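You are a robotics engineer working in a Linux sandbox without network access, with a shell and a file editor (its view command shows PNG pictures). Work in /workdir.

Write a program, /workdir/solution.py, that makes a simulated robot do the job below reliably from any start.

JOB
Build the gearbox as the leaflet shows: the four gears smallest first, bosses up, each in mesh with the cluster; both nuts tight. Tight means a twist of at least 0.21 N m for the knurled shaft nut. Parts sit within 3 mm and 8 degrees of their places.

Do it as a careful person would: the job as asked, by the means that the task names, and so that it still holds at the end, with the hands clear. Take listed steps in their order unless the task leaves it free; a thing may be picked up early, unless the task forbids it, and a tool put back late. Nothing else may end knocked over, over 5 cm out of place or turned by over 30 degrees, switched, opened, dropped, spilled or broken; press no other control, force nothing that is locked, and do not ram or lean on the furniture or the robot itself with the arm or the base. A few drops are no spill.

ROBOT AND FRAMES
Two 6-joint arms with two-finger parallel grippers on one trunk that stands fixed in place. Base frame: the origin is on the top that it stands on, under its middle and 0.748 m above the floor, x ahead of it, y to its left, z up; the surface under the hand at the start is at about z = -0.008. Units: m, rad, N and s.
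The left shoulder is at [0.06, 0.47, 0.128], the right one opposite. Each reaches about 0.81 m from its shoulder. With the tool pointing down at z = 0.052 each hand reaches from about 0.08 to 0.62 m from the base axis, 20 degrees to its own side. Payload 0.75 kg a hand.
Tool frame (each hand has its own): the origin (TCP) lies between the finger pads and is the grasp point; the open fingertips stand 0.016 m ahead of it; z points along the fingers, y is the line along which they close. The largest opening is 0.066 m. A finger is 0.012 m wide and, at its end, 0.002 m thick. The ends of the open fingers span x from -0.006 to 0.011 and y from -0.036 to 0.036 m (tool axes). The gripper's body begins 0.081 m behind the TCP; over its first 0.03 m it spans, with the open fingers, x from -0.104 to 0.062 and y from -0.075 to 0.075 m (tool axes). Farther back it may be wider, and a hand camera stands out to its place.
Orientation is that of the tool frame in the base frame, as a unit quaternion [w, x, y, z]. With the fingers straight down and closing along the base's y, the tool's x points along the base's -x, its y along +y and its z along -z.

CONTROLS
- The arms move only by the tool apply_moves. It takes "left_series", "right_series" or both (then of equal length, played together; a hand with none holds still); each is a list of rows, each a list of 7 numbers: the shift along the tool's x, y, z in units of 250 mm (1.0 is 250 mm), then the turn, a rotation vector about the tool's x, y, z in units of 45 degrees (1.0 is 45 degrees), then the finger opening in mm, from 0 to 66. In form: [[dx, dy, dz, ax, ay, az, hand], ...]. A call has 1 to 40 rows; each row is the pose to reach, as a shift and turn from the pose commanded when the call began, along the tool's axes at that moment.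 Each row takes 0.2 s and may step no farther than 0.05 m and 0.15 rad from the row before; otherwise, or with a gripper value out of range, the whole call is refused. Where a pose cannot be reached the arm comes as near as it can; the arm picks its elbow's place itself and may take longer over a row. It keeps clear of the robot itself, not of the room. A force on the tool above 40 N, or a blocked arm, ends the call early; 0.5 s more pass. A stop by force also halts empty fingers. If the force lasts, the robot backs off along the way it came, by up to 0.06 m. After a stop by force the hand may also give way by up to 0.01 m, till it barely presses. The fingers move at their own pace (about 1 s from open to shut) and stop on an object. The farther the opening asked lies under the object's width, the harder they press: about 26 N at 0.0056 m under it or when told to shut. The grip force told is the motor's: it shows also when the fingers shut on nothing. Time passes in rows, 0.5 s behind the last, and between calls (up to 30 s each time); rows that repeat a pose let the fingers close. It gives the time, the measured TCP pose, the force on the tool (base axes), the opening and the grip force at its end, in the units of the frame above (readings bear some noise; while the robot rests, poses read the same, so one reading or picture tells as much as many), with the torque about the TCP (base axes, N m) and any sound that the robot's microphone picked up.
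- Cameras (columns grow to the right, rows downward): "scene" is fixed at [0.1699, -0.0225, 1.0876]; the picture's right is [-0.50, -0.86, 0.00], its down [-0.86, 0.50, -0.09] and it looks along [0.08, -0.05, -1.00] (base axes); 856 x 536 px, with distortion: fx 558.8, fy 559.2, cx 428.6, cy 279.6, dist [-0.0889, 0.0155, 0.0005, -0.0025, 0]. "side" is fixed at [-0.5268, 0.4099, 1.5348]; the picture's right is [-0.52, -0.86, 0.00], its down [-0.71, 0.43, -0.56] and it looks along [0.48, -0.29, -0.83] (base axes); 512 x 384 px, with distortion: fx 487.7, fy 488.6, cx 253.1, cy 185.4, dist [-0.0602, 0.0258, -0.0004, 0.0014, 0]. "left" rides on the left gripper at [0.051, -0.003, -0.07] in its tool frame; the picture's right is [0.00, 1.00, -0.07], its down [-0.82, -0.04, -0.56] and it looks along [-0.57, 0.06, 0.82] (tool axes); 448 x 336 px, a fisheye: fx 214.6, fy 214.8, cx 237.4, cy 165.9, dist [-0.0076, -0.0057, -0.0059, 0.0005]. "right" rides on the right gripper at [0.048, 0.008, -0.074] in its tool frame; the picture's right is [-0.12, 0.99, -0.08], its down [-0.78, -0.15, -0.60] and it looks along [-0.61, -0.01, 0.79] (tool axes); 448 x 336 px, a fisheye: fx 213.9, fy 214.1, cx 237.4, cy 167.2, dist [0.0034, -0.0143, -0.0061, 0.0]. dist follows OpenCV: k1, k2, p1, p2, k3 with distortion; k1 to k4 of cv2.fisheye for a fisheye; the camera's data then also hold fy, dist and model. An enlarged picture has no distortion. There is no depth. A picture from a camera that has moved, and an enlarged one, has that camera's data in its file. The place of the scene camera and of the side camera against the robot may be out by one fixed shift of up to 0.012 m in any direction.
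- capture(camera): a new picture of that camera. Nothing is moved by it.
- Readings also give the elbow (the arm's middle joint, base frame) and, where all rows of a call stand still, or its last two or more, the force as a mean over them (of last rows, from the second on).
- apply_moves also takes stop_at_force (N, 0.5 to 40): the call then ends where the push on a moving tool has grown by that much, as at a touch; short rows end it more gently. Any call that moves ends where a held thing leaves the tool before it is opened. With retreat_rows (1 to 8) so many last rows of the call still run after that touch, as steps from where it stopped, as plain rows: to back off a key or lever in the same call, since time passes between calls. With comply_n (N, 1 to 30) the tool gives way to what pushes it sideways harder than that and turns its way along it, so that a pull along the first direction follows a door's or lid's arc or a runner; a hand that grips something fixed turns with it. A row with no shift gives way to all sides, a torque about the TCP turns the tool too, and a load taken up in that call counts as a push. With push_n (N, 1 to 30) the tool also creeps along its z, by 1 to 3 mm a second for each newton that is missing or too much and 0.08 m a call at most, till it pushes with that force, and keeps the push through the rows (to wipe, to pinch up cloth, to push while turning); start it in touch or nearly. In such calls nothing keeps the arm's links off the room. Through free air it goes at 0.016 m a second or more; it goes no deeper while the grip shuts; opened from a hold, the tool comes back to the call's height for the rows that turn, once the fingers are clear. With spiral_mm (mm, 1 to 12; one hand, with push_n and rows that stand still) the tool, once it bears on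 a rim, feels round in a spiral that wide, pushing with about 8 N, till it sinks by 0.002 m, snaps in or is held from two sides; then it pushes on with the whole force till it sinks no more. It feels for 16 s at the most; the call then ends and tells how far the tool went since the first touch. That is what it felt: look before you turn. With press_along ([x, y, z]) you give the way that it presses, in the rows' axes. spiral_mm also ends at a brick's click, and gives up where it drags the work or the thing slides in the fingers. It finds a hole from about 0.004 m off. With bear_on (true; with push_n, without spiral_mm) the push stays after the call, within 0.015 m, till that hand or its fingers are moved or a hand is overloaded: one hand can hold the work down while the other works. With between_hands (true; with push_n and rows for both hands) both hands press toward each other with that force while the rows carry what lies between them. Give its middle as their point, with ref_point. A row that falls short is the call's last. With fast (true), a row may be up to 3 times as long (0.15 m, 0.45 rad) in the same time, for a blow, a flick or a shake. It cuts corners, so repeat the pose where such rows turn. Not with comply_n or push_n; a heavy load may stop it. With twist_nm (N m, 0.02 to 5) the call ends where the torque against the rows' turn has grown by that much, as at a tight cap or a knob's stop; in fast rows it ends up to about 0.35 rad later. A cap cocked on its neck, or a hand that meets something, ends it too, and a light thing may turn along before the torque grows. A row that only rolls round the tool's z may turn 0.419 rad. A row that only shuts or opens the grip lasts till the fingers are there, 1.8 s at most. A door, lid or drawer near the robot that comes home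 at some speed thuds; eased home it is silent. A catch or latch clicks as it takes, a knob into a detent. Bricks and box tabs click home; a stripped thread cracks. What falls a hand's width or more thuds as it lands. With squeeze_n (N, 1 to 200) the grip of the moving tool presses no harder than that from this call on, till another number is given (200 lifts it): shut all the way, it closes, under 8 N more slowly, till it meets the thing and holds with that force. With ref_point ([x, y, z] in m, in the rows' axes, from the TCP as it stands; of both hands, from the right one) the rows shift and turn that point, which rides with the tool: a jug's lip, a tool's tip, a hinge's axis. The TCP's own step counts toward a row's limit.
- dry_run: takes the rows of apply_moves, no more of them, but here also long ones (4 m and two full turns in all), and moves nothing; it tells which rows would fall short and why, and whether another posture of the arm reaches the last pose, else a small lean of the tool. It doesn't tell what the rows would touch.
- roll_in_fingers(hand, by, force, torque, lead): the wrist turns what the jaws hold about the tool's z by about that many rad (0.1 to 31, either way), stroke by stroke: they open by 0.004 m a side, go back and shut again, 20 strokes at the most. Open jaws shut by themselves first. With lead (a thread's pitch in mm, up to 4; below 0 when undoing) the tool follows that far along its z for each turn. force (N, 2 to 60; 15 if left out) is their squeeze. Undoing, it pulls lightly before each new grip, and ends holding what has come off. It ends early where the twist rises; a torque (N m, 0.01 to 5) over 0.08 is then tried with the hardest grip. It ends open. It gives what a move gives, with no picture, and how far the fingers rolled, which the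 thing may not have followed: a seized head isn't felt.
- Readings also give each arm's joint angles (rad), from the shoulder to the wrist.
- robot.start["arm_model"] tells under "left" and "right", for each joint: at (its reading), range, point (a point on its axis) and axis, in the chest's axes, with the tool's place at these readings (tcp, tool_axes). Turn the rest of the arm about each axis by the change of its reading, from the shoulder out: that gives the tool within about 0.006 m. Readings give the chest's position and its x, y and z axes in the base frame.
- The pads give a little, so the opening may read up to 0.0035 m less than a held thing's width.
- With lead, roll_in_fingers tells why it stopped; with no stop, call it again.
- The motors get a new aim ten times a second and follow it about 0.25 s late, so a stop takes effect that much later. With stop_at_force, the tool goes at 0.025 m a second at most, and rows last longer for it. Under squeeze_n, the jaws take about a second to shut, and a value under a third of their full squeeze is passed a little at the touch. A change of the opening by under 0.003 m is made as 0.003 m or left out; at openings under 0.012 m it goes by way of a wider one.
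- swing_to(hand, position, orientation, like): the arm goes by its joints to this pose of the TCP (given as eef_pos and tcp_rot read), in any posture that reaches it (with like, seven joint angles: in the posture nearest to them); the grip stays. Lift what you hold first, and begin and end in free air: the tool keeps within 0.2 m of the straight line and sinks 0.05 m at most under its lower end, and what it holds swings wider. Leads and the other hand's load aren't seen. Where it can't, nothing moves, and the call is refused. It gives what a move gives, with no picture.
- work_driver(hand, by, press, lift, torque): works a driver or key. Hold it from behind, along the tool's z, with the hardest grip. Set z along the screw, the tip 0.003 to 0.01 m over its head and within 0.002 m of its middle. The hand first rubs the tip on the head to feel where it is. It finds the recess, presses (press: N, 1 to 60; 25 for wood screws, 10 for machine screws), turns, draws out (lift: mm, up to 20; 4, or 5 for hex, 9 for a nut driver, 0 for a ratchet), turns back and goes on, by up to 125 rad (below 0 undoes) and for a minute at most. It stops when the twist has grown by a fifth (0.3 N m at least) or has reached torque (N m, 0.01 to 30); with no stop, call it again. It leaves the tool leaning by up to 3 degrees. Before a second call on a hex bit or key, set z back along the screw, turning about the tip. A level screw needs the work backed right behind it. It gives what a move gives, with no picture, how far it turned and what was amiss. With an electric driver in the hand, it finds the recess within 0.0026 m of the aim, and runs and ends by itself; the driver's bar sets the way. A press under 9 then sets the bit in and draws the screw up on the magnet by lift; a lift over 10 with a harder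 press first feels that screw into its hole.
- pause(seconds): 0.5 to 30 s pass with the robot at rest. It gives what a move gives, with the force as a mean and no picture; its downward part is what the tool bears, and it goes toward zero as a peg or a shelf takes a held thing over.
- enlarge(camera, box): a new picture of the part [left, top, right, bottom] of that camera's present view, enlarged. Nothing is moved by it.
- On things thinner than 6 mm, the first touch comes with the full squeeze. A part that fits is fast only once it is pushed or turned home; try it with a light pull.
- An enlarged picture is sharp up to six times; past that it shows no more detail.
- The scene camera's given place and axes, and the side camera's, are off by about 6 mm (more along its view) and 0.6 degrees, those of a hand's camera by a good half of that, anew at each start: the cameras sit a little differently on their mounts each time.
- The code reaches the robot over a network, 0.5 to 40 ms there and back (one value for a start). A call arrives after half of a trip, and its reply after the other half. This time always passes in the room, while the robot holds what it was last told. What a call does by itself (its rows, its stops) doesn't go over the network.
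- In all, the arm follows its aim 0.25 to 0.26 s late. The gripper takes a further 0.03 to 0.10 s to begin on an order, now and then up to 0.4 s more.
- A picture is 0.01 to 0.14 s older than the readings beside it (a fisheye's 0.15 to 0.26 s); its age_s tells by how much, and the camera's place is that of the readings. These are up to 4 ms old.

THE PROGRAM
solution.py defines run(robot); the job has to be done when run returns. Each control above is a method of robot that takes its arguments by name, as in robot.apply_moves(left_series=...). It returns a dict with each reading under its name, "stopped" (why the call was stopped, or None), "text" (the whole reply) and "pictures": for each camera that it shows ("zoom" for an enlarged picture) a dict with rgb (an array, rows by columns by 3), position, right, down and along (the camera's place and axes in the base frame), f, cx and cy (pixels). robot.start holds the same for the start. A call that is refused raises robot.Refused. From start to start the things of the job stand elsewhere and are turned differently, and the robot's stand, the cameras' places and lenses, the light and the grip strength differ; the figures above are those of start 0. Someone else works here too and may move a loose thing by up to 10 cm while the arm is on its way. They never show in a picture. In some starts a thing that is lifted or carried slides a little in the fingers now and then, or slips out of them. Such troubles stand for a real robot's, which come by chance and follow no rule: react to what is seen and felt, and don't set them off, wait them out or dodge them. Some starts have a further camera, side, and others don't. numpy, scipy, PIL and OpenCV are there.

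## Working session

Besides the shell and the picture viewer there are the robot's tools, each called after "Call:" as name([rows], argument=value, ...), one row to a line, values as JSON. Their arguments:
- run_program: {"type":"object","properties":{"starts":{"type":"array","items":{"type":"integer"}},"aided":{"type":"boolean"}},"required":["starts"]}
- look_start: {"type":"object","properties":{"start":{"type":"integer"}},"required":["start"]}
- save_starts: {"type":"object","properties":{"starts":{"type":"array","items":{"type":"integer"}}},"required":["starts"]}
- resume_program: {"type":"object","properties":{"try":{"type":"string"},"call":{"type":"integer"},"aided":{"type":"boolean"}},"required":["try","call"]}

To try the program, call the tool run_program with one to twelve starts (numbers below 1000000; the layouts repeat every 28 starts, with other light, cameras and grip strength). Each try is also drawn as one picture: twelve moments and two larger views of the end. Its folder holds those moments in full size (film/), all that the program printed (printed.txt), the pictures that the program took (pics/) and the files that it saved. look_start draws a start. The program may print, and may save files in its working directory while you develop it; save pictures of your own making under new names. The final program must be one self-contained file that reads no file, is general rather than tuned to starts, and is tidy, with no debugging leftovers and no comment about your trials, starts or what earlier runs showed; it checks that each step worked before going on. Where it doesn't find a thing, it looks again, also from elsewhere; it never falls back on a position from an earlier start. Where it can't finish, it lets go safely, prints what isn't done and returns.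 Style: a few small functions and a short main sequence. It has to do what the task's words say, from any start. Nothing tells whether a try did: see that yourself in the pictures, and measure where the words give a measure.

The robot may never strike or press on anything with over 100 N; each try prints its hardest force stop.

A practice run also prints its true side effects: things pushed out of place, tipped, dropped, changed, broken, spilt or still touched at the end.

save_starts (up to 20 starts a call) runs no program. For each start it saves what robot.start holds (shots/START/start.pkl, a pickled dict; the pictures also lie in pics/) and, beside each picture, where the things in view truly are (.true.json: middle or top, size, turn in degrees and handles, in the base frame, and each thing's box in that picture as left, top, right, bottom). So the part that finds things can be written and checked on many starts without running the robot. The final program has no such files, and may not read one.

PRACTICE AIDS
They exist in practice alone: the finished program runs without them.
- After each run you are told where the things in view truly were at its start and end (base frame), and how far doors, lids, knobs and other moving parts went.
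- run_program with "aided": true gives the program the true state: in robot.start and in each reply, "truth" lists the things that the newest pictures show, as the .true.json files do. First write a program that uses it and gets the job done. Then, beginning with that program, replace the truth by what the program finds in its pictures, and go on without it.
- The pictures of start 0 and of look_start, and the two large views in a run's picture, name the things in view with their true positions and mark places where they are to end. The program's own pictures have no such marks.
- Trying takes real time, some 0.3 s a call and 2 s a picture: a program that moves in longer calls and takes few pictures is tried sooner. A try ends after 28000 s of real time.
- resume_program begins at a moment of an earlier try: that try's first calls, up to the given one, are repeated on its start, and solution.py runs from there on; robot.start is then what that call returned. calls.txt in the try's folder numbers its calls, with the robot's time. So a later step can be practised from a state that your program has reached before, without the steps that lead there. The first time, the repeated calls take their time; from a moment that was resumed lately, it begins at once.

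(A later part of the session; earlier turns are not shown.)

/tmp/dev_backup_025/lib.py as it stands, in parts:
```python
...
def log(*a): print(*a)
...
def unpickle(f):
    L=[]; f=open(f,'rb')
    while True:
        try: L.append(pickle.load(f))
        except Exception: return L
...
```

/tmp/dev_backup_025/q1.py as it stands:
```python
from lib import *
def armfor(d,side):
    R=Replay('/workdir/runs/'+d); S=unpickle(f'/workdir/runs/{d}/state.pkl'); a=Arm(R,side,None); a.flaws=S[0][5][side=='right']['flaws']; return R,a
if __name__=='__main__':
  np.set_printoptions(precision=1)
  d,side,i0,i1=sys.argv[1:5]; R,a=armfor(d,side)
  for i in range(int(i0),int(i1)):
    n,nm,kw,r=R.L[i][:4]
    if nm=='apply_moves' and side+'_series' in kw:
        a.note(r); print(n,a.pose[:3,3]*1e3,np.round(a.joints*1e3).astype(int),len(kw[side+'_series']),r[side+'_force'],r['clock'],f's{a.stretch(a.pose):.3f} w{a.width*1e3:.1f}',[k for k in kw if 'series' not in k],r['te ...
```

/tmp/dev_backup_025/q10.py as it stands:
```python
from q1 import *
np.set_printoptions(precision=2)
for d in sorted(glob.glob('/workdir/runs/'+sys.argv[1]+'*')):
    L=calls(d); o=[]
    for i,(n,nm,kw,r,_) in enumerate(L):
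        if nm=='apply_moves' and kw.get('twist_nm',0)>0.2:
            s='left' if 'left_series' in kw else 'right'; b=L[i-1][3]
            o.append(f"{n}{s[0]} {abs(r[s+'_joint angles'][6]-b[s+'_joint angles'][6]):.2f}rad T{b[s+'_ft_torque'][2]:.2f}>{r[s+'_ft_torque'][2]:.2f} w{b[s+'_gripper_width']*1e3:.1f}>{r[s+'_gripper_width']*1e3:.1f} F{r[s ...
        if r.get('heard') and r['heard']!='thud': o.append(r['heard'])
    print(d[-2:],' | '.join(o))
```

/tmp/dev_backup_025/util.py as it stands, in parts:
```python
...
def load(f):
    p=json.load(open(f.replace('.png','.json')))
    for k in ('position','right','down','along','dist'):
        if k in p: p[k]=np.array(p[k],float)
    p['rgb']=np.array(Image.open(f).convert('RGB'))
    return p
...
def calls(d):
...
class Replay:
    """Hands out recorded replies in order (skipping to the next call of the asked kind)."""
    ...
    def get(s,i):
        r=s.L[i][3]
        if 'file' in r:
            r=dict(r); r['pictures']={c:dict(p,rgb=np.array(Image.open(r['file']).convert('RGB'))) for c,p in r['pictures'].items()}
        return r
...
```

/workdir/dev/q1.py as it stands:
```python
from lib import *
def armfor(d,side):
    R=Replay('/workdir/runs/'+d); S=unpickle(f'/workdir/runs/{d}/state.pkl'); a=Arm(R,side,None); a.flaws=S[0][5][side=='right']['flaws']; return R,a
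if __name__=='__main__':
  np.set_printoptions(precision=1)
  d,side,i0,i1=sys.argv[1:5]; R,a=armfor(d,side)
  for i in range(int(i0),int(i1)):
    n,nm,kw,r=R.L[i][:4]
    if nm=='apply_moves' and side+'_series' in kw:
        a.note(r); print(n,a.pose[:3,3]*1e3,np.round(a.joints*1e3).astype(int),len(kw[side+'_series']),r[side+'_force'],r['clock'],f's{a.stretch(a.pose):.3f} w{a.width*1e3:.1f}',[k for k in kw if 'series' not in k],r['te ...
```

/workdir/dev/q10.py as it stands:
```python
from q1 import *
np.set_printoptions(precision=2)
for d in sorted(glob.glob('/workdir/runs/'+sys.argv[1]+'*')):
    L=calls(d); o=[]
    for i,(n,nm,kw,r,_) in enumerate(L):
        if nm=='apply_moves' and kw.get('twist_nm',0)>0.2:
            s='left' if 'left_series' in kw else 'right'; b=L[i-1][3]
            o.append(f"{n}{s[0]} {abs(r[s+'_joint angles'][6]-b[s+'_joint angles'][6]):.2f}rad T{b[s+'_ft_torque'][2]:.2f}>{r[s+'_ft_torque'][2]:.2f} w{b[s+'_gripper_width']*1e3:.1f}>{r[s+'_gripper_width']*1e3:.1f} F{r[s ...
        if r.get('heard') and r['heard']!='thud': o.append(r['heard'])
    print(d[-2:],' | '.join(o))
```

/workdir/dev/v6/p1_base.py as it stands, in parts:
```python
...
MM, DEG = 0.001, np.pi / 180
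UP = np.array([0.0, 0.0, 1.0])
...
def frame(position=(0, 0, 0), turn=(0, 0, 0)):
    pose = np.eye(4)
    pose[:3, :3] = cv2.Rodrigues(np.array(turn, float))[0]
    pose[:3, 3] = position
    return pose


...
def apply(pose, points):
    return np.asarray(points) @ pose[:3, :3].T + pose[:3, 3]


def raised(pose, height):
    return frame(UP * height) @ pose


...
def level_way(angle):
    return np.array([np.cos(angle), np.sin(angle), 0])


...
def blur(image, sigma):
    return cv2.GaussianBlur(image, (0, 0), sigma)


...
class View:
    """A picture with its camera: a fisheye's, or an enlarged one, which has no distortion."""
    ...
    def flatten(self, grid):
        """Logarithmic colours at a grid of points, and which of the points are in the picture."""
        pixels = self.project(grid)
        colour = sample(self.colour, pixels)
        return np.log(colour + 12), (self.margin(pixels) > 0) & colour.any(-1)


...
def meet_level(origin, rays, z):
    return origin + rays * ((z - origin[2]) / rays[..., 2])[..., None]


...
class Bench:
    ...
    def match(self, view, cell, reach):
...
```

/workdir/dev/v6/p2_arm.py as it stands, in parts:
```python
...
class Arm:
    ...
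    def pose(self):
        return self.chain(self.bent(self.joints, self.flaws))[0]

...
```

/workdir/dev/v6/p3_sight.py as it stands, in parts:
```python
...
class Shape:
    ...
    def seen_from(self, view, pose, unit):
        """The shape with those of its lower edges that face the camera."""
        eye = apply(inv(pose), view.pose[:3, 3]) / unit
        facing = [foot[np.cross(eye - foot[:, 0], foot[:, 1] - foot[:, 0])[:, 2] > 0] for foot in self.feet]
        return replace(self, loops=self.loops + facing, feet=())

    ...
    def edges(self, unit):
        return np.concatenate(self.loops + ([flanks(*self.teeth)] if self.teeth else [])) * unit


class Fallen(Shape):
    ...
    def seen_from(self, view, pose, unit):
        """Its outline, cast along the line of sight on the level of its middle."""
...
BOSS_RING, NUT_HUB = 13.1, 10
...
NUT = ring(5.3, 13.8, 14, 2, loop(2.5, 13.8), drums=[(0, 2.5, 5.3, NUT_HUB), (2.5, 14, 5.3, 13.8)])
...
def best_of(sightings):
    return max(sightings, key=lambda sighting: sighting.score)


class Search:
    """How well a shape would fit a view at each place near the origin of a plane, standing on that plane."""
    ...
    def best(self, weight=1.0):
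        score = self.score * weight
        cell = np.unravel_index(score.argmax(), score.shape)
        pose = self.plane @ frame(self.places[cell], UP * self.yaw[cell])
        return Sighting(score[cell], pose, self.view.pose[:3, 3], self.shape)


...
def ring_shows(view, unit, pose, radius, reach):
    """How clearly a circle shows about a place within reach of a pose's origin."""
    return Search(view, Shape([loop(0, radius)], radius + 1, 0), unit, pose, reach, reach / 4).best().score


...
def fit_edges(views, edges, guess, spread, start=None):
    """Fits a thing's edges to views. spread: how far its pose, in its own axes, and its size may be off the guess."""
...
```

```bash
cd /workdir/dev && python q10.py 040_start74 | tail -1 | tr '|' '\n'; python q10.py 039 | tail -8 | cut -c1-400;  python q10.py 040 | tail -8 | cut -c1-400; sed -n 445,470p ../runs/040_start69/log.txt | cut -c1-150; ls ../runs/040_start69/ov | grep -E "^12[0-9]"
```

```text
74 536r 0.98rad T0.03>0.29 w23.8>23.8 F20 NO 
 544r 0.13rad T-0.03>0.00 w23.2>23.4 F20 stop 
 545r 0.07rad T0.00>0.03 w23.4>23.8 F21 stop 
 642r 0.99rad T0.04>0.12 w25.1>23.6 F21 NO 
 657r 0.72rad T0.02>0.00 w25.1>24.3 F21 stop 
 658r 0.58rad T0.00>0.30 w24.3>23.0 F21 NO 
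 666r 0.96rad T0.00>-0.04 w24.5>24.9 F21 stop 
 667r 0.61rad T-0.04>-0.09 w24.9>19.6 F21 NO 
 682r 0.98rad T0.06>0.29 w23.9>24.3 F21 NO 
 707r 0.98rad T0.07>0.31 w23.6>24.3 F20 NO 
 718r 0.98rad T-0.01>0.34 w23.4>24.1 F21 NO 
 730r 0.04rad T0.03>0.01 w23.4>23.6 F21 stop 
 731r 0.27rad T0.01>-0.11 w23.6>24.9 F21 stop
07 893r 0.16rad T-0.06>-0.16 w25.0>24.5 F33 stop | 894r 0.02rad T-0.16>-0.16 w24.5>24.7 F33 stop | 1003r 0.15rad T-0.04>-0.07 w24.7>24.5 F33 stop | 1004r 0.03rad T-0.07>-0.12 w24.5>24.7 F33 stop
58 523r 0.15rad T0.06>-0.09 w24.1>24.1 F33 stop | 524r 0.01rad T-0.09>-0.04 w24.1>24.1 F33 stop | 628l 0.12rad T0.07>0.02 w23.9>23.9 F33 stop | 629l 0.02rad T0.02>-0.02 w23.9>23.9 F33 stop
59 
62 981r 0.48rad T0.01>-0.04 w26.2>24.6 F31 stop | 982r 0.02rad T-0.04>-0.15 w24.6>24.6 F31 stop | 1056l 0.17rad T0.02>0.01 w24.3>24.3 F31 stop | 1057l 0.03rad T0.01>-0.10 w24.3>24.6 F31 stop
65 682r 0.43rad T-0.01>-0.08 w25.2>23.7 F30 stop | 683r 0.02rad T-0.08>-0.09 w23.7>23.7 F29 stop | 781l 0.41rad T-0.02>0.03 w25.2>23.5 F29 stop | 782l 0.03rad T0.03>-0.07 w23.5>23.5 F29 stop
66 637r 0.20rad T-0.07>-0.11 w23.8>23.4 F25 stop | 638r 0.03rad T-0.11>0.01 w23.4>23.8 F25 stop | 762l 0.72rad T-0.03>-0.01 w25.0>23.4 F25 stop | 763l 0.02rad T-0.01>-0.05 w23.4>23.4 F25 stop
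83 926r 0.43rad T0.03>-0.11 w25.5>23.5 F31 stop | 927r 0.03rad T-0.11>-0.15 w23.5>23.8 F31 stop | 1032r 0.10rad T0.08>-0.12 w23.5>23.5 F31 stop | 1033r 0.03rad T-0.12>-0.16 w23.5>23.5 F31 stop
88 741r 0.34rad T0.03>-0.07 w25.8>24.3 F22 stop | 742r 0.03rad T-0.07>-0.19 w24.3>24.3 F22 stop | 856l 0.12rad T0.01>-0.09 w24.3>23.9 F22 stop | 857l 0.05rad T-0.09>-0.16 w23.9>23.9 F22 stop
68 1066r 0.07rad T0.05>0.04 w24.5>24.5 F33 stop | 1067r 0.01rad T0.04>0.02 w24.5>24.1 F33 stop | 1157r 0.54rad T-0.01>-0.06 w25.5>23.8 F33 stop | 1158r 0.02rad T-0.06>-0.05 w23.8>23.8 F33 stop
69 1075r 0.48rad T-0.01>-0.11 w26.2>24.5 F28 stop | 1076r 0.04rad T-0.11>-0.03 w24.5>24.5 F28 stop | 1304r 0.43rad T0.04>-0.02 w26.2>24.5 F28 stop | 1305r 0.02rad T-0.02>-0.11 w24.5>24.5 F28 stop
70 704r 0.53rad T0.00>-0.06 w26.6>25.0 F26 stop | 705r 0.03rad T-0.06>-0.12 w25.0>25.0 F26 stop | 805r 0.38rad T0.07>-0.03 w26.5>25.0 F26 stop | 806r 0.03rad T-0.03>-0.03 w25.0>25.0 F26 stop
71 652r 0.15rad T0.03>-0.08 w23.6>23.6 F30 stop | 653r 0.02rad T-0.08>-0.13 w23.6>23.6 F30 stop | 761r 0.12rad T-0.01>-0.17 w23.6>23.6 F30 stop | 762r 0.03rad T-0.17>-0.05 w23.6>23.6 F30 stop
72 616r 0.35rad T-0.01>-0.03 w25.0>23.5 F33 stop | 617r 0.03rad T-0.03>-0.18 w23.5>23.5 F33 stop | 730r 0.05rad T-0.05>-0.05 w23.5>23.5 F34 stop | 731r 0.03rad T-0.05>-0.15 w23.5>23.5 F33 stop
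73 671r 0.23rad T-0.02>0.05 w24.1>23.8 F25 stop | 672r 0.01rad T0.05>-0.01 w23.8>23.8 F26 stop | 777r 0.76rad T0.09>0.02 w24.9>23.8 F25 stop | 778r 0.03rad T0.02>-0.05 w23.8>23.8 F25 stop
74 536r 0.98rad T0.03>0.29 w23.8>23.8 F20 NO | 544r 0.13rad T-0.03>0.00 w23.2>23.4 F20 stop | 545r 0.07rad T0.00>0.03 w23.4>23.8 F21 stop | 642r 0.99rad T0.04>0.12 w25.1>23.6 F21 NO | 657r 0.72rad T0.02>0.00 w25.1>24.3 F21 stop | 658r 0.58rad T0.00>0.30 w24.3>23.0 F21 NO | 666r 0.96rad T0.00>-0.04 w24.5>24.9 F21 stop | 667r 0.61rad T-0.04>-0.09 w24.9>19.6 F21 NO | 682r 0.98rad T0.06>0.29 w23.9>24.
78 708r 0.08rad T0.02>-0.09 w24.3>24.3 F33 stop | 709r 0.03rad T-0.09>-0.13 w24.3>24.3 F33 stop | 835l 0.10rad T0.03>-0.04 w25.0>24.6 F33 stop | 836l 0.01rad T-0.04>0.02 w24.6>24.6 F33 stop
[1101] SETBACK stopped in row 5 (right hand): the held thing left the tool; the comma [array([ 252.4, -492.1,  175.6])]
[1114]   newcomer 0.64 [ 216.  -485.     3.4]
[1123]   fallen 0.74 0 [ 213.4 -480.1    3.4] ['', '', '']
[1123]   candidate 0.86 [ 214.  -480.     3.4]
[1132]   examine 0.82 [ 212.6 -479.2    2. ] [ 2.1 -3.7] ['', '', '']
[1132]   rivals ['47:0.30', '13.5:0.55', '51:0.06', '50:0.30', '13.8:0.60', '39:0.30', '43:0.30']
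[1234] plan second nut 14 (14 0) right [ 0.   0.  -3.4 61.1] None
[1237]   inspect 0.62 [-0.3 -0.9] 
[1237]   rivals ['47:0.26', '13.5:0.39', '51:0.02', '50:0.26', '13.8:0.57', '39:0.26', '43:0.26']
[1237]   hub 0.38 0.30
[1239]    descend 0 [-0.8 -0.4 -0.6]
[1240]    descend 0 [ 0.1  0.6 -0. ]
[1240]   at grip [-0.1  0.5 -0. ]
[1245]   depth [ -6.1 -10.1]
[1245]   held 0.48 w -2.3 [3.  1.  0.7] 
[1247]   plate [ 0.2  0.6 -0.5] 
[1248]    descend 0 [-0.3  0.1  0.6]
[1249]   enter [ 0.7  1.6 -1.2] 0.79
[1250]   sink 6 [ 0.6  1.7 12.1] caught
[1251]   hop [-0.8  0.2  8. ]
[1257]   plate [ 0.1  0.5 -0.6] 
[1259]   on shaft 0.58 
[1259]   seat 0.58 [-0.3  0.2  6.4]
[1263]   pinch [-1.  -0.3 -0.5]
[1265]   stroke 2.2 w 26.5 [0.4 0.4]
[1269]   pinch [ 0.2  0.  -1.1]
1237_inspect.jpg
1245_held.jpg
1247_plate.jpg
1257_plate.jpg
1259_seat.jpg
```

```bash
cd /workdir && python - <<'E'
import cv2,glob,numpy as np
fs=[glob.glob('runs/040_start69/ov/%s_*.jpg'%n)[0] for n in ('0923','1001','1237','1245')]
ims=[cv2.resize(cv2.imread(f),(400,400)) for f in fs]
cv2.imwrite('/tmp/a.png',np.hstack(ims))
E
ls runs/040_start69/pics | tail -30 | head -20
```

```text
954_zoom.json
954_zoom.png
955_zoom.json
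955_zoom.png
958_zoom.json
958_zoom.png
961_zoom.json
961_zoom.png
964_zoom.json
964_zoom.png
968_zoom.json
968_zoom.png
971_zoom.json
971_zoom.png
974_zoom.json
974_zoom.png
977_zoom.json
977_zoom.png
980_zoom.json
980_zoom.png
```

View /tmp/a.png

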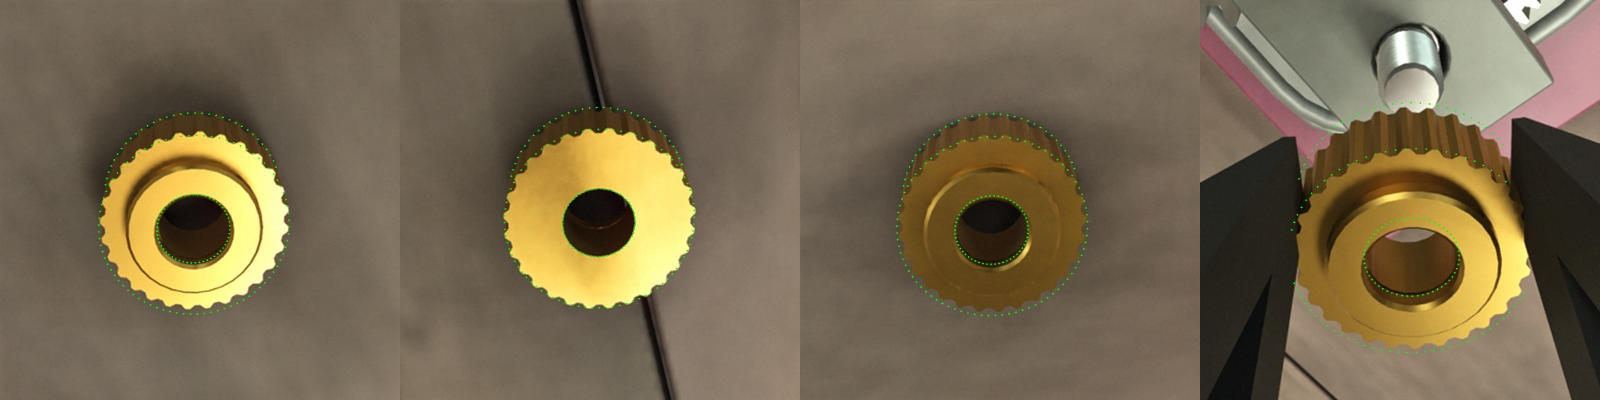

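```bash
cd /workdir/dev && grep -l -i "hub" q*.py; cat q24.py | head -50; echo ----; cat q25.py | head -40; echo ---; cat q1.py; cat lib.py | head -60
```

```text
# shortfall of sink steps against stretch
from lib import *
from q1 import armfor
import re,glob,os
rows=[]
for d in sorted(sum((glob.glob(f'/workdir/runs/{p}_start*') for p in sys.argv[1:]),[])):
    d=os.path.basename(d)
    try: lines=open(f'/workdir/runs/{d}/log.txt').read().split('\n'); A={s:armfor(d,s) for s in('left','right')}; unit=unpickle(f'/workdir/runs/{d}/state.pkl')[0][2]['unit']
    except Exception as e: continue
    prev=''
    for l in lines:
        m=re.match(r'\[ *(\d+)\] plan (.*?) (\d+) \((\d+) (\d+)\) (\w+) \[(.*?)\] (.*)',l)
        if m: side,name,tilt=m[6],m[2],float(m[7].split()[0]); seat=[p.seat for p in leaflet_order() if p.name==name][0]
        m=re.match(r'\[ *(\d+)\] +sink (\S+) \[(.*)\]',l)
        if m:
            n=int(m[1]); R,a=A[side]; a.note(R.L[n][3]); o=np.array(m[3].split(),float)
            b=level_way(heading(a.pose[:3,3]-a.shoulder))
            rows.append((d,n,name,a.stretch(a.pose),tilt,o[2]-float(m[2]),o[2]*1e-3/unit+seat,o[2],o@b,np.cross(b,o)[2],'descend' if 'descend' in prev else 'hop' if 'hop' in prev else 'sink',R.L[n][3][side+'_force'][2],'caught' in l))
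        prev=l
pickle.dump(rows,open('q24.pkl','wb'))
----
# miss of descents against the length of the command
from lib import *
from q1 import armfor
import re,glob,os
rows=[]
for d in sorted(sum((glob.glob(f'/workdir/runs/{p}_start*') for p in sys.argv[1:]),[])):
    d=os.path.basename(d)
    try: lines=open(f'/workdir/runs/{d}/log.txt').read().split('\n'); A={s:armfor(d,s) for s in('left','right')}
    except Exception as e: continue
    for l in lines:
        m=re.match(r'\[ *(\d+)\] +descend (\S+) \[(.*)\]',l)
        if m:
            n=int(m[1]); kw=A['left'][0].L[n][2]; side='left' if 'left_series' in kw else 'right'
            R,a=A[side]; a.note(next(R.L[k][3] for k in range(n-1,0,-1) if 'left_joint angles' in R.L[k][3])); q0=a.joints; a.note(R.L[n][3]); o=-np.array(m[3].split(),float); S=np.array(kw[side+'_series'])
            b=level_way(heading(a.pose[:3,3]-a.shoulder)); T=np.array([b,np.cross(UP,b),UP])
            sh=T@a.pose[:3,:3]@S[-1,:3]*250; ro=T@a.pose[:3,:3]@S[-1,3:6]*785
            rows.append((a.stretch(a.pose),int(m[2]),len(S),*(T@o),*sh,*ro,*(a.joints-q0)*1e3))
np.save('q25.npy',rows)
---
from lib import *
def armfor(d,side):
    R=Replay('/workdir/runs/'+d); S=unpickle(f'/workdir/runs/{d}/state.pkl'); a=Arm(R,side,None); a.flaws=S[0][5][side=='right']['flaws']; return R,a
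if __name__=='__main__':
  np.set_printoptions(precision=1)
  d,side,i0,i1=sys.argv[1:5]; R,a=armfor(d,side)
  for i in range(int(i0),int(i1)):
    n,nm,kw,r=R.L[i][:4]
    if nm=='apply_moves' and side+'_series' in kw:
        a.note(r); print(n,a.pose[:3,3]*1e3,np.round(a.joints*1e3).astype(int),len(kw[side+'_series']),r[side+'_force'],r['clock'],f's{a.stretch(a.pose):.3f} w{a.width*1e3:.1f}',[k for k in kw if 'series' not in k],r['text'][:int(sys.argv[5])] if len(sys.argv)>5 and ('reach' in r['text'] or r['stopped']) else '')
import pickle, sys, time
from util import *
import os
for _f in ('p1_base.py','p2_arm.py','p3_sight.py','p4_plan.py','p5_job.py'):
    if os.path.exists('/workdir/dev/'+_f): exec(compile(open('/workdir/dev/'+_f).read(),_f,'exec'))
np.set_printoptions(precision=2, suppress=True, linewidth=200)
def oldview(d):
    v=View.__new__(View); v.colour=np.exp(d['colour'])-12; v.focal=np.ones(2)*d['focal']; v.centre=d['centre']; v.pose=d['pose']; v.lens=None; return v
def loadv(s):
    V,SP,z=pickle.load(open(f'views_{s}.pkl','rb')); return [(t,oldview(d)) for t,d in V],z
def overlay(v,pts,size=440,margin=12,col=(0,255,0)):
    p=v.project(pts.reshape(-1,3)); c=(p.min(0)+p.max(0))/2; h=min((p.max(0)-p.min(0)).max()/2+margin,max(v.size)*.6); k=size/2/h
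    im=cv2.warpAffine(v.colour,np.array([[k,0,size/2-k*c[0]],[0,k,size/2-k*c[1]]]),(size,size),flags=cv2.INTER_CUBIC).clip(0,255).astype(np.uint8)
    for q in ((p-c)*k+size/2): cv2.circle(im,tuple((q*16).astype(int).tolist()),14,col,-1,cv2.LINE_AA,4)
    return im
SH={'bronze washer':WASHER,'black shim':SHIM,'spacer collar':COLLAR,'knurled shaft nut':NUT,'stepped gear cluster':CLUSTER,'bearing bridge':BRIDGE,'smallest gear':gear(37),'small gear':gear(41),'large gear':gear(45),'largest gear':gear(48)}
def log(*a): print(*a)
def bench_from(d,z=None,tiles=None):
    R=Replay('/workdir/runs/'+d); B=Bench(R); B.z=-.008 if z is None else z; B.photograph(); return R,B
def showmap(B,K=None):
    im=np.clip(np.exp(B.colour)-12,0,255).astype(np.uint8).copy()
    if K is not None:
        for m,c in ((K.to_clutter,(0,255,255)),(K.to_tall,(255,0,255))):
            for q in cv2.findContours(np.uint8(m<=0),cv2.RETR_LIST,cv2.CHAIN_APPROX_NONE)[0]: cv2.polylines(im,[q*K.CELL],True,c)
        for p in K.parts:
            if p.pose is not None:
                q=((meet_level(B.view.pose[:3,3],p.pose[:3,3]+UP*min(p.shape.height,14)*K.unit-B.view.pose[:3,3],B.z)[:2]-B.LOW)*1e3).astype(int)[::-1].tolist()
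                cv2.circle(im,q,int(p.shape.radius+6),(0,255,0),2); cv2.putText(im,p.name,(q[0]+20,q[1]-15),0,.6,(255,255,0),2)
    return im
def unpickle(f):
    L=[]; f=open(f,'rb')
    while True:
        try: L.append(pickle.load(f))
        except Exception: return L
def shots(d,name):
    """(call, view, checkpoint) of the overlay pictures of that name."""
    R=Replay('/workdir/runs/'+d); S=unpickle(f'/workdir/runs/{d}/state.pkl')
    for n,nm,pose in unpickle(f'/workdir/runs/{d}/views.pkl'):
        if nm==name:
            v=View(next(iter(R.get(n)['pictures'].values()))); v.pose=pose
            yield n,v,[s for s in S if s[0]<n][-1]
```

```bash
cd /workdir && grep "hub" runs/0*/log.txt | awk '$(NF-1)>0.09' | cut -c1-100; ls runs | wc -l; du -sh runs; df -h . | tail -1
```

```text
runs/040_start69/log.txt:[923]   hub 0.75 0.44
runs/040_start69/log.txt:[1237]   hub 0.38 0.30
114
7.7G	runs
/dev/vda        252G  9.8G   72G  12% /
```

```bash
cd /workdir/dev && cat > q37.py <<'E'
# nut views (inspect, held): hub scores
from lib import *
import glob,re
out=[]
for d in sorted(glob.glob('/workdir/runs/0[234]*_start*')):
    d=os.path.basename(d)
    try:
        lines=open(f'/workdir/runs/{d}/log.txt').read().split('\n'); R=Replay('/workdir/runs/'+d); S=unpickle(f'/workdir/runs/{d}/state.pkl'); unit=S[0][2]['unit']; z=S[0][3]['z']
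        V={(n,nm):p for n,nm,p in unpickle(f'/workdir/runs/{d}/views.pkl')}
    except Exception as e: continue
    name=''
    for l in lines:
        m=re.match(r'\[ *(\d+)\] (plan|room) (\D*) \d',l)
        if m: name=m[3]
        if ' upright ' in l: name=''
        m=re.match(r'\[ *(\d+)\] +(inspect|held) (\S+)',l)
        if m and 'nut' in name and float(m[3])>.4:
            n=int(m[1])
            try: v=View(next(iter(R.get(n)['pictures'].values()))); v.pose=V[n,m[2]]
            except Exception as e: continue
            eye=v.pose[:3,3]; ray=v.pose[:3,:3]@np.r_[(v.size/2-v.centre)/v.focal,1]
            if m[2]=='inspect': planes=[frame(meet_level(eye,ray,z+7*unit)-UP*7*unit)]
            else: planes=[frame(meet_level(eye,ray,eye[2]-h*MM)-UP*8*unit) for h in np.arange(70,92,1.5)]
            s=best_of(Search(v,NUT.seen_from(v,p,unit),unit,p,12*MM,.5*MM).best() for p in planes)
            f,_=fit_edges([v],s.shape.edges(unit),s.pose,[MM,MM,0 if m[2]=='inspect' else 2*MM,0,0,0,0])
            v.colour=v.colour.astype(np.uint8)
            out.append((d,n,m[2],v,f,unit,s.score))
pickle.dump(out,open('nuts.pkl','wb')); print(len(out))
E
time python q37.py
cat > q38.py <<'E'
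from lib import *
O=pickle.load(open('nuts.pkl','rb')); rows=[]
for d,n,k,v,f,unit,sc in O:
    v.colour=v.colour.astype(np.float32)
    rim,face=(ring_shows(v,unit,raised(f,13.5*unit),r,1.1*MM) for r in (NUT_HUB,7.8))
    rows.append((rim,face,d,n,k,sc,v))
ims=[]
for k in('inspect','held'):
    r=sorted([x for x in rows if x[4]==k],key=lambda x:-x[0]); print(k,len(r))
    for x in r[:12]: print('  %.2f %.2f'%x[:2],*x[2:5],'%.2f'%x[5])
    ims.append(np.hstack([cv2.resize(x[6].colour,(220,220)) for x in r[:8]]))
cv2.imwrite('/tmp/a.png',np.vstack(ims)[...,::-1])
E
python q38.py
```

```text
pics 1 0
pics 24 23
pics 14 13
pics 16 15
pics 123 122
pics 126 125
198
inspect 117
  0.78 0.39 025_start45 518 inspect 0.65
  0.76 0.46 040_start69 923 inspect 0.66
  0.36 0.30 040_start69 1237 inspect 0.62
  0.24 0.16 025_start46 384 inspect 0.56
  0.17 0.15 025_start39 413 inspect 0.60
  0.12 0.00 025_start48 400 inspect 0.63
  0.10 0.08 025_start103 1173 inspect 0.67
  0.10 0.11 025_start39 421 inspect 0.65
  0.09 0.03 021_start77 548 inspect 0.63
  0.08 0.06 024_start85 567 inspect 0.71
  0.08 0.04 021_start75 553 inspect 0.72
  0.07 0.08 025_start46 481 inspect 0.67
held 81
  0.46 0.43 040_start69 1245 held 0.53
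  0.41 0.43 025_start45 533 held 0.50
  0.15 0.12 023_start34 688 held 0.59
  0.15 0.03 023_start50 603 held 0.60
  0.15 0.10 023_start37 643 held 0.56
  0.14 0.10 023_start37 565 held 0.60
  0.14 0.13 039_start58 452 held 0.59
  0.14 0.13 039_start65 618 held 0.54
  0.14 0.12 025_start44 361 held 0.53
  0.14 0.10 039_start107 919 held 0.50
  0.13 0.14 039_start58 542 held 0.57
  0.13 0.07 023_start43 586 held 0.51
real	0m28.513s
user	0m23.819s
sys	0m2.866s
[ WARN:0@2.371] global loadsave.cpp:1063 imwrite_ Unsupported depth image for selected encoder is fallbacked to CV_8U.
```

View /tmp/a.png

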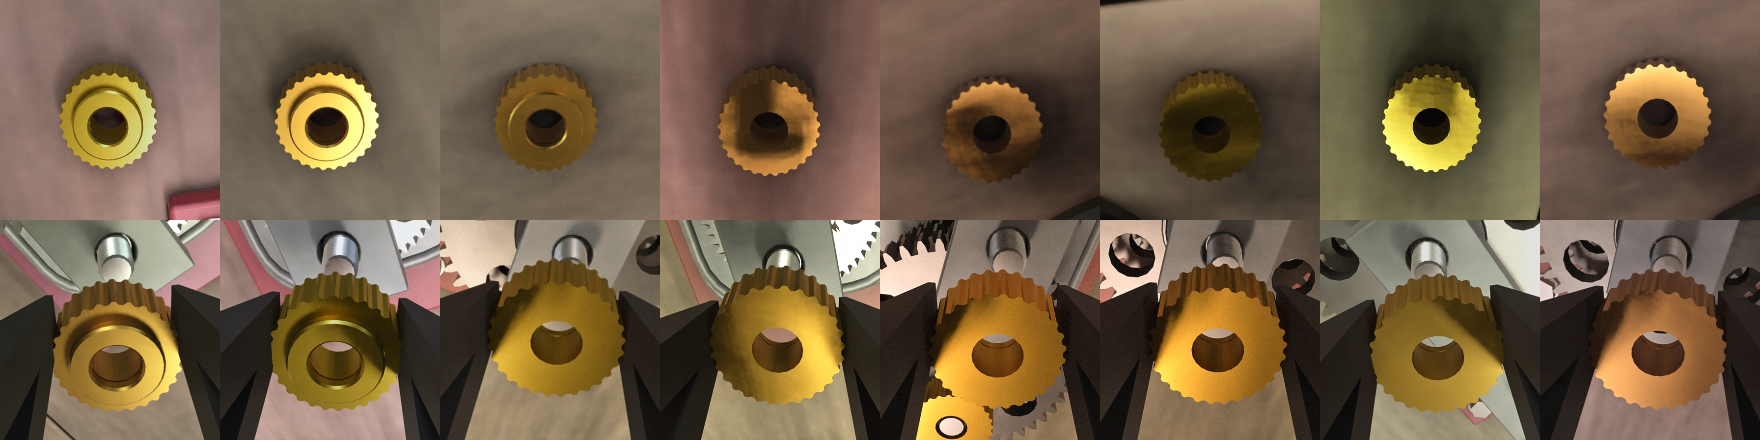

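```bash
cd /workdir/dev && cat > q39.py <<'E'
from lib import *
O=pickle.load(open('nuts.pkl','rb'))
for o in O: o[3].colour=o[3].colour.astype(np.float32)
def hub(view,unit,pose,s=(1.,4.),r=(7,11.6),q=50):
    rings=np.array([[level_way(a)*x+UP*13.5 for x in np.arange(*r,0.1)] for a in np.arange(0,360,2)*DEG])
    grey=view.flatten(apply(pose,rings*unit))[0].mean(2)
    return np.percentile(abs(blur(grey,s[0])-blur(grey,s[1]))[:,4:-4].max(1),q)
for kw in (dict(),dict(s=(1.5,3)),dict(s=(1.5,4),q=70),dict(s=(1.5,4),q=50),dict(s=(1.5,4),r=(7,12)),dict(s=(2,5),r=(6.5,11.5))):
  print(kw)
  for k in('inspect','held'):
    r=sorted([(hub(v,u,f,**kw),d[-5:]+':%d'%n) for d,n,kk,v,f,u,sc in O if kk==k],reverse=True)
    print('  ',k,' '.join('%.1f(%s)'%(x[0]*1e3,x[1]) for x in r[:7]),'median %.1f'%(r[len(r)//2][0]*1e3))
E
python q39.py
```

```text
{}
   inspect 358.4(art69:923) 358.1(art45:518) 70.6(art46:384) 60.6(art69:1237) 48.4(art39:413) 41.9(rt103:746) 36.2(art43:578) median 14.0
   held 273.6(art45:533) 271.2(art69:1245) 36.5(art43:489) 34.9(art76:983) 32.3(art43:586) 29.8(art75:574) 29.7(art34:777) median 18.5
{'s': (1.5, 3)}
   inspect 191.9(art69:923) 189.2(art45:518) 37.0(art46:384) 33.6(art69:1237) 25.5(art39:413) 23.5(rt103:746) 18.6(art43:578) median 7.4
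   held 150.0(art69:1245) 149.3(art45:533) 18.4(art43:489) 17.4(art76:983) 15.7(art43:586) 15.3(art34:777) 15.3(art75:574) median 9.4
{'s': (1.5, 4), 'q': 70}
   inspect 336.8(art69:923) 312.2(art45:518) 74.8(art46:384) 74.0(art69:1237) 48.9(art39:413) 37.5(rt103:746) 35.4(art46:481) median 12.7
   held 283.1(art69:1245) 268.9(art45:533) 53.2(rt103:1184) 52.1(art58:452) 49.0(art34:777) 45.9(art62:920) 40.6(art31:585) median 20.8
{'s': (1.5, 4), 'q': 50}
   inspect 263.1(art69:923) 255.1(art45:518) 59.9(art46:384) 47.9(art69:1237) 38.0(art39:413) 32.6(rt103:746) 25.9(art46:481) median 10.1
   held 211.6(art69:1245) 208.0(art45:533) 24.0(art76:983) 23.6(art43:489) 20.6(art50:603) 20.1(art34:777) 19.9(art43:586) median 13.5
{'s': (1.5, 4), 'r': (7, 12)}
   inspect 263.1(art69:923) 255.3(art45:518) 60.7(art46:384) 47.9(art69:1237) 39.0(art39:413) 32.6(rt103:746) 25.7(art46:481) median 10.4
   held 214.7(art45:533) 214.5(art69:1245) 27.5(art76:983) 24.5(art43:489) 22.3(art50:603) 21.3(art76:888) 20.9(art34:777) median 14.1
{'s': (2, 5), 'r': (6.5, 11.5)}
   inspect 244.5(art69:923) 228.3(art45:518) 67.8(art46:384) 51.9(art69:1237) 44.6(art39:413) 31.6(rt103:746) 29.4(art46:481) median 9.7
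   held 197.2(art69:1245) 187.7(art45:533) 25.6(art76:983) 21.6(art83:863) 21.6(art43:489) 21.5(rt103:757) 20.8(art50:603) median 14.5
```

```bash
cd /workdir && grep -n " seat \|=====" runs/040_start69/log.txt | cut -c1-90; grep -h " seat " runs/039*/log.txt runs/040*/log.txt | wc -l
```

```text
18:[ 64] ===== survey 155.4
30:[244] ===== bronze washer 155.4
109:[412]   seat 0.51 [0. 0. 0.]
110:[412] ===== spacer collar 464.6
133:[446]   seat 0.42 [ 0.3 -0.2 -1. ]
134:[446] ===== gear cluster 506.1
169:[497]   seat 0.39 [-0.5 -0.2  1.9]
170:[497] ===== smallest gear 587.0
193:[531]   seat 0.44 [ 0.2 -0.2  3.5]
199:[543]   seat 0.44 [ 0.2 -0.2  3.6]
206:[557]   seat 0.44 [ 0.2 -0.2  3.5]
212:[569]   seat 0.44 [ 0.2 -0.1  3.5]
218:[581]   seat 0.44 [ 0.5 -0.3  4.2]
226:[595]   seat 0.43 [ 0.5 -0.3  4.1]
234:[609]   seat 0.46 [-0.1  0.  -1.5]
235:[609] ===== small gear 760.8
254:[648]   seat 0.47 [0. 0. 0.]
255:[648] ===== large gear 798.0
277:[704]   seat 0.48 [-0.1  0.1 -1.4]
278:[704] ===== largest gear 874.1
298:[736]   seat 0.56 [ 0.3 -0.2  2.5]
308:[752]   seat 0.57 [0. 0. 0.]
309:[752] ===== black shim 935.2
328:[784]   seat 0.42 [-0.4  0.3  3.1]
333:[800]   seat 0.47 [-0.1  0.1 -1. ]
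334:[800] ===== bridge 998.6
353:[881]   seat 0.42 [-0.6 -0.   0.8]
354:[881] ===== first nut 1043.8
411:[1027]   seat 0.71 [ 0.2 -0.1  7.7]
435:[1083]   seat 0.70 [0. 0. 0.]
436:[1083] ===== second nut 1423.2
467:[1259]   seat 0.58 [-0.3  0.2  6.4]
491:[1312]   seat 0.64 [ 0.1 -0.1 -1.6]
209
```

```bash
cd /workdir/dev && cat > q40.py <<'E'
from q1 import *
o={}
for d in sorted(glob.glob('/workdir/runs/0[234]*_start*')):
    try: L=calls(d)
    except Exception: continue
    F=[r[s+'_finger_force'] for n,nm,kw,r,_ in L for s in('left','right') if s+'_finger_force' in r and 0.015<r[s+'_gripper_width']<.04 and r[s+'_finger_force']>16]
    if F: o[d.split('start')[-1]]=round(float(np.percentile(F,80)))
print(sorted((v,k) for k,v in o.items()))
E
python q40.py
```

```text
pics 1 0
pics 24 23
pics 14 13
pics 16 15
pics 123 122
pics 126 125
[(21, '64'), (21, '74'), (22, '31'), (22, '38'), (22, '42'), (22, '44'), (22, '57'), (22, '88'), (23, '39'), (25, '66'), (25, '73'), (26, '40'), (26, '60'), (26, '61'), (26, '70'), (27, '103'), (27, '36'), (28, '34'), (28, '50'), (28, '69'), (29, '45'), (29, '46'), (29, '52'), (29, '65'), (30, '35'), (30, '63'), (30, '71'), (30, '77'), (31, '49'), (31, '54'), (31, '62'), (31, '83'), (31, '85'), (32, '41'), (32, '67'), (33, '107'), (33, '32'), (33, '33'), (33, '37'), (33, '43'), (33, '47'), (33, '48'), (33, '51'), (33, '53'), (33, '55'), (33, '58'), (33, '59'), (33, '68'), (33, '72'), (33, '75'), (33, '76'), (33, '78'), (33, '79'), (33, '91')]
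```

```bash
cd /workdir && sed -n 170,234p runs/040_start69/log.txt | cut -c1-110; python - <<'E'
import cv2,glob,numpy as np
fs=[glob.glob('runs/040_start69/ov/%s_*.jpg'%n)[0] for n in ('0531','0581','0609')]
ims=[cv2.resize(cv2.imread(f),(560,560)) for f in fs]
cv2.imwrite('/tmp/a.png',np.hstack(ims))
E
```

```text
[497] ===== smallest gear 587.0
[497] plan smallest gear 25 (11 14) right [30.   0.  87.9 56.2] None
[502]   inspect 0.77 [-1.1  1.1] 
[504]    descend 0 [ 0.4 -0.4 -1.9]
[505]    descend 0 [ 0.9  0.3 -0.3]
[505]   at grip [ 0.9  0.3 -0.2]
[510]   depth [-0.5  0.7]
[510]   held 0.67 w -0.5 [ 0.   0.7 -0.1] 
[512]   plate [-0.3 -0.2  0. ] 
[513]    descend 0 [-0.5 -0.3  0.9]
[514]    descend 0 [ 0.4 -0.2 -1. ]
[515]   enter [ 0.8  1.1 -8. ] 0.54
[516]   sink 54 [ 2.   2.6 63.2] caught
[517]   hop [ 1.2  1.4 60. ]
[518]   sink 49 [ 1.6  1.9 59.7] caught
[519]   hop [ 0.3  0.4 53.1]
[520]   sink 42 [ 0.4  0.8 40.7] 
[521]   sink 30 [ 0.6  0.6 29.2] 
[522]   sink 18 [ 0.8  0.7 17.4] 
[523]   sink 6 [0.7 0.9 5.9] 
[524]   sink -1 [0.9 0.9 3.2] 
[529]   plate [-0.7 -0.8 -1.1] 
[531]   on shaft 0.44 
[531]   seat 0.44 [ 0.2 -0.2  3.5]
[534]    descend 0 [-0.1 -0.3 -0.9]
[535]    descend 0 [-0.7  0.6 -0. ]
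[535]   at grip [-0.7  0.6 -0. ]
[541]   plate [-0.5 -0.7 -1.2] 
[543]   on shaft 0.44 
[543]   seat 0.44 [ 0.2 -0.2  3.6]
[546]    descend 0 [-1.6  0.5 -1.5]
[548]    descend 1 [-0.5 -0.4 -0.1]
[549]    descend 0 [-0.1  0.5 -0.4]
[549]   at grip [-0.1  0.5 -0.4]
[555]   plate [-0.6 -0.7 -0.8] 
[557]   on shaft 0.44 
[557]   seat 0.44 [ 0.2 -0.2  3.5]
[560]    descend 0 [-0.9  0.3 -0.9]
[561]    descend 0 [ 0.7 -0.9 -0.1]
[561]   at grip [ 0.6 -0.9 -0.1]
[567]   plate [-0.5 -0.7 -1.1] 
[569]   on shaft 0.44 
[569]   seat 0.44 [ 0.2 -0.1  3.5]
[572]    descend 0 [-0.3 -0.3 -1.2]
[573]    descend 0 [ 0.9 -0.2 -0.1]
[573]   at grip [ 0.8 -0.2 -0.1]
[579]   plate [-0.8 -0.7 -1.1] 
[581]   on shaft 0.44 
[581]   seat 0.44 [ 0.5 -0.3  4.2]
[584]    descend 0 [-0.4 -0.2  0.1]
[585]    descend 0 [-0.2 -0.5 -0.2]
[585]   at grip [-0.1 -0.4 -0.1]
[587]   sink -1 [0.2 0.3 3.9] caught
[588]   hop [-0.  -0.   3.7]
[593]   plate [-0.5 -0.9 -1.1] 
[595]   on shaft 0.43 
[595]   seat 0.43 [ 0.5 -0.3  4.1]
[598]    descend 0 [ 0.3 -0.1 -0.1]
[599]    descend 0 [0.6 0.1 0.3]
[599]   at grip [0.6 0.1 0.3]
[601]   sink -1 [0.1 0.2 4. ] caught
[602]   hop [-0.6 -0.4 -1. ]
[607]   plate [-0.6 -0.6 -1.2] 
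[609]   on shaft 0.46 
[609]   seat 0.46 [-0.1  0.  -1.5]
```

View /tmp/a.png

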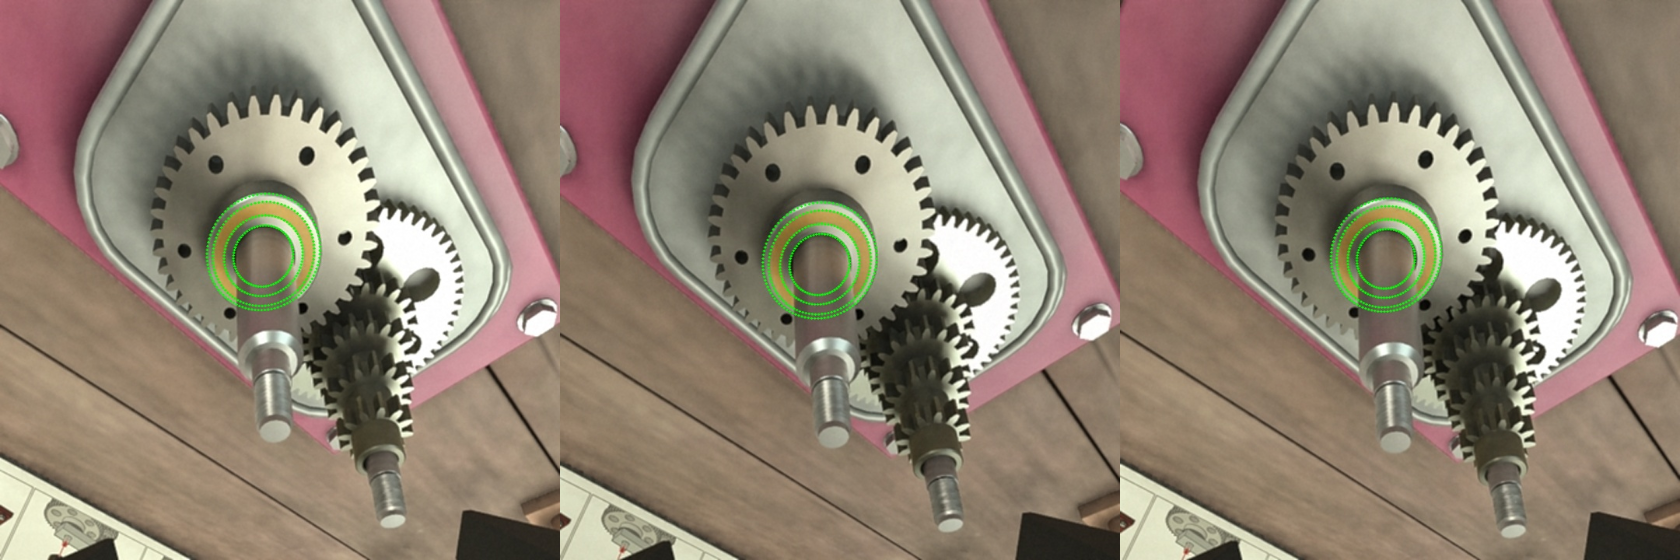

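```bash
cd /workdir/dev && cat ed.py && python - <<'E'
import glob,re,collections,numpy as np
o=collections.defaultdict(list)
for f in sorted(glob.glob('/workdir/runs/03[89]*/log.txt')+glob.glob('/workdir/runs/040*/log.txt')):
    name='';cur=[]
    for l in list(open(f))+['] ===== x 0']:
        m=re.search(r'===== (\D*) \d',l)
        if m:
            if cur: o[name].append('>'.join(cur))
            name=m[1];cur=[]
        m=re.search(r'  seat \S+ \[(.*)\]',l)
        if m: cur.append('%.1f'%float(m[1].split()[2]))
for k,v in o.items(): print(k,' '.join(v))
E
```

```text
def sub(f,a,b,n=1):
    s=open(f).read(); assert s.count(a)>=1,(f,a); assert n==0 or s.count(a)==n,(f,a,s.count(a)); open(f,'w').write(s.replace(a,b))
def between(f,a,b,new):
    s=open(f).read(); i=s.index(a); j=s.index(b,i+1) if b else len(s); open(f,'w').write(s[:i]+new+s[j:])
bronze washer -1.5 -0.9 -1.2 0.0 -3.0 -1.3 -1.4 -0.6 -2.8 0.0 -2.1 -2.8 -0.5 -1.2 -0.8 -1.4
spacer collar -1.0 -1.1 -1.6 -2.3 -0.3 -1.2 -2.9 -0.6 -1.7 -1.0 -1.9 -0.8 -0.8 -1.9 -3.0 -2.4
gear cluster -0.4 -0.3 0.4 -0.0 -0.2 -0.0 -0.3 -0.4 -0.7 1.9 0.0 -0.3 -0.0 0.4 -0.5 1.2
smallest gear -0.9 -1.0 -1.1 -0.3 -1.1 -0.6 0.0 0.0 3.5>3.6>3.5>3.5>4.2>4.1>-1.5 -0.6 -0.0 -0.7 -0.6 0.0 -1.3
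small gear -0.6 -0.6 0.0 -0.0 0.0 -0.5 -0.8 -0.5 0.0 0.0 -0.8 0.0 -0.6 0.0 -1.0
large gear -0.6 0.0 -1.4 -0.2 3.9>-0.9 0.1 0.0 -0.3 -1.4 0.0 0.0 -0.9 -0.8 -1.4 0.0
largest gear 0.0 0.0 -0.0 -1.7 0.8 0.0 0.0 0.0 2.5>0.0 0.5 -0.7 0.0 0.0 0.3 0.0
black shim -0.5 -0.2 -0.3 -0.9 -1.0 -0.4 0.0 -0.9 3.1>-1.0 -0.5 -1.3 -0.7 2.9>-0.7 -0.7 -1.4
bridge -0.7 -0.8 0.0 -0.1 0.6 -1.7 0.0 -0.8 0.8 -1.5 0.7 -0.2 -0.0 -0.1 -0.1
first nut 9.3>0.0 8.2>0.0 8.9>0.0 7.1>-0.7 9.2>0.0 7.1>0.0 6.7>0.0 7.9>-0.3 7.7>0.0 8.6>0.0 8.9>-0.5 9.1>0.0 9.0>0.0 9.5>-0.4 8.4>0.0
second nut 10.7>0.0 9.5>0.0 8.0>0.0 8.3>0.0 9.4>0.0 7.9>0.7 7.3>0.7 8.6>0.0 6.4>-1.6 9.2>0.0 9.5>0.6 10.7>0.7 9.0>0.0 9.3>0.4>0.4 8.2>0.0
```

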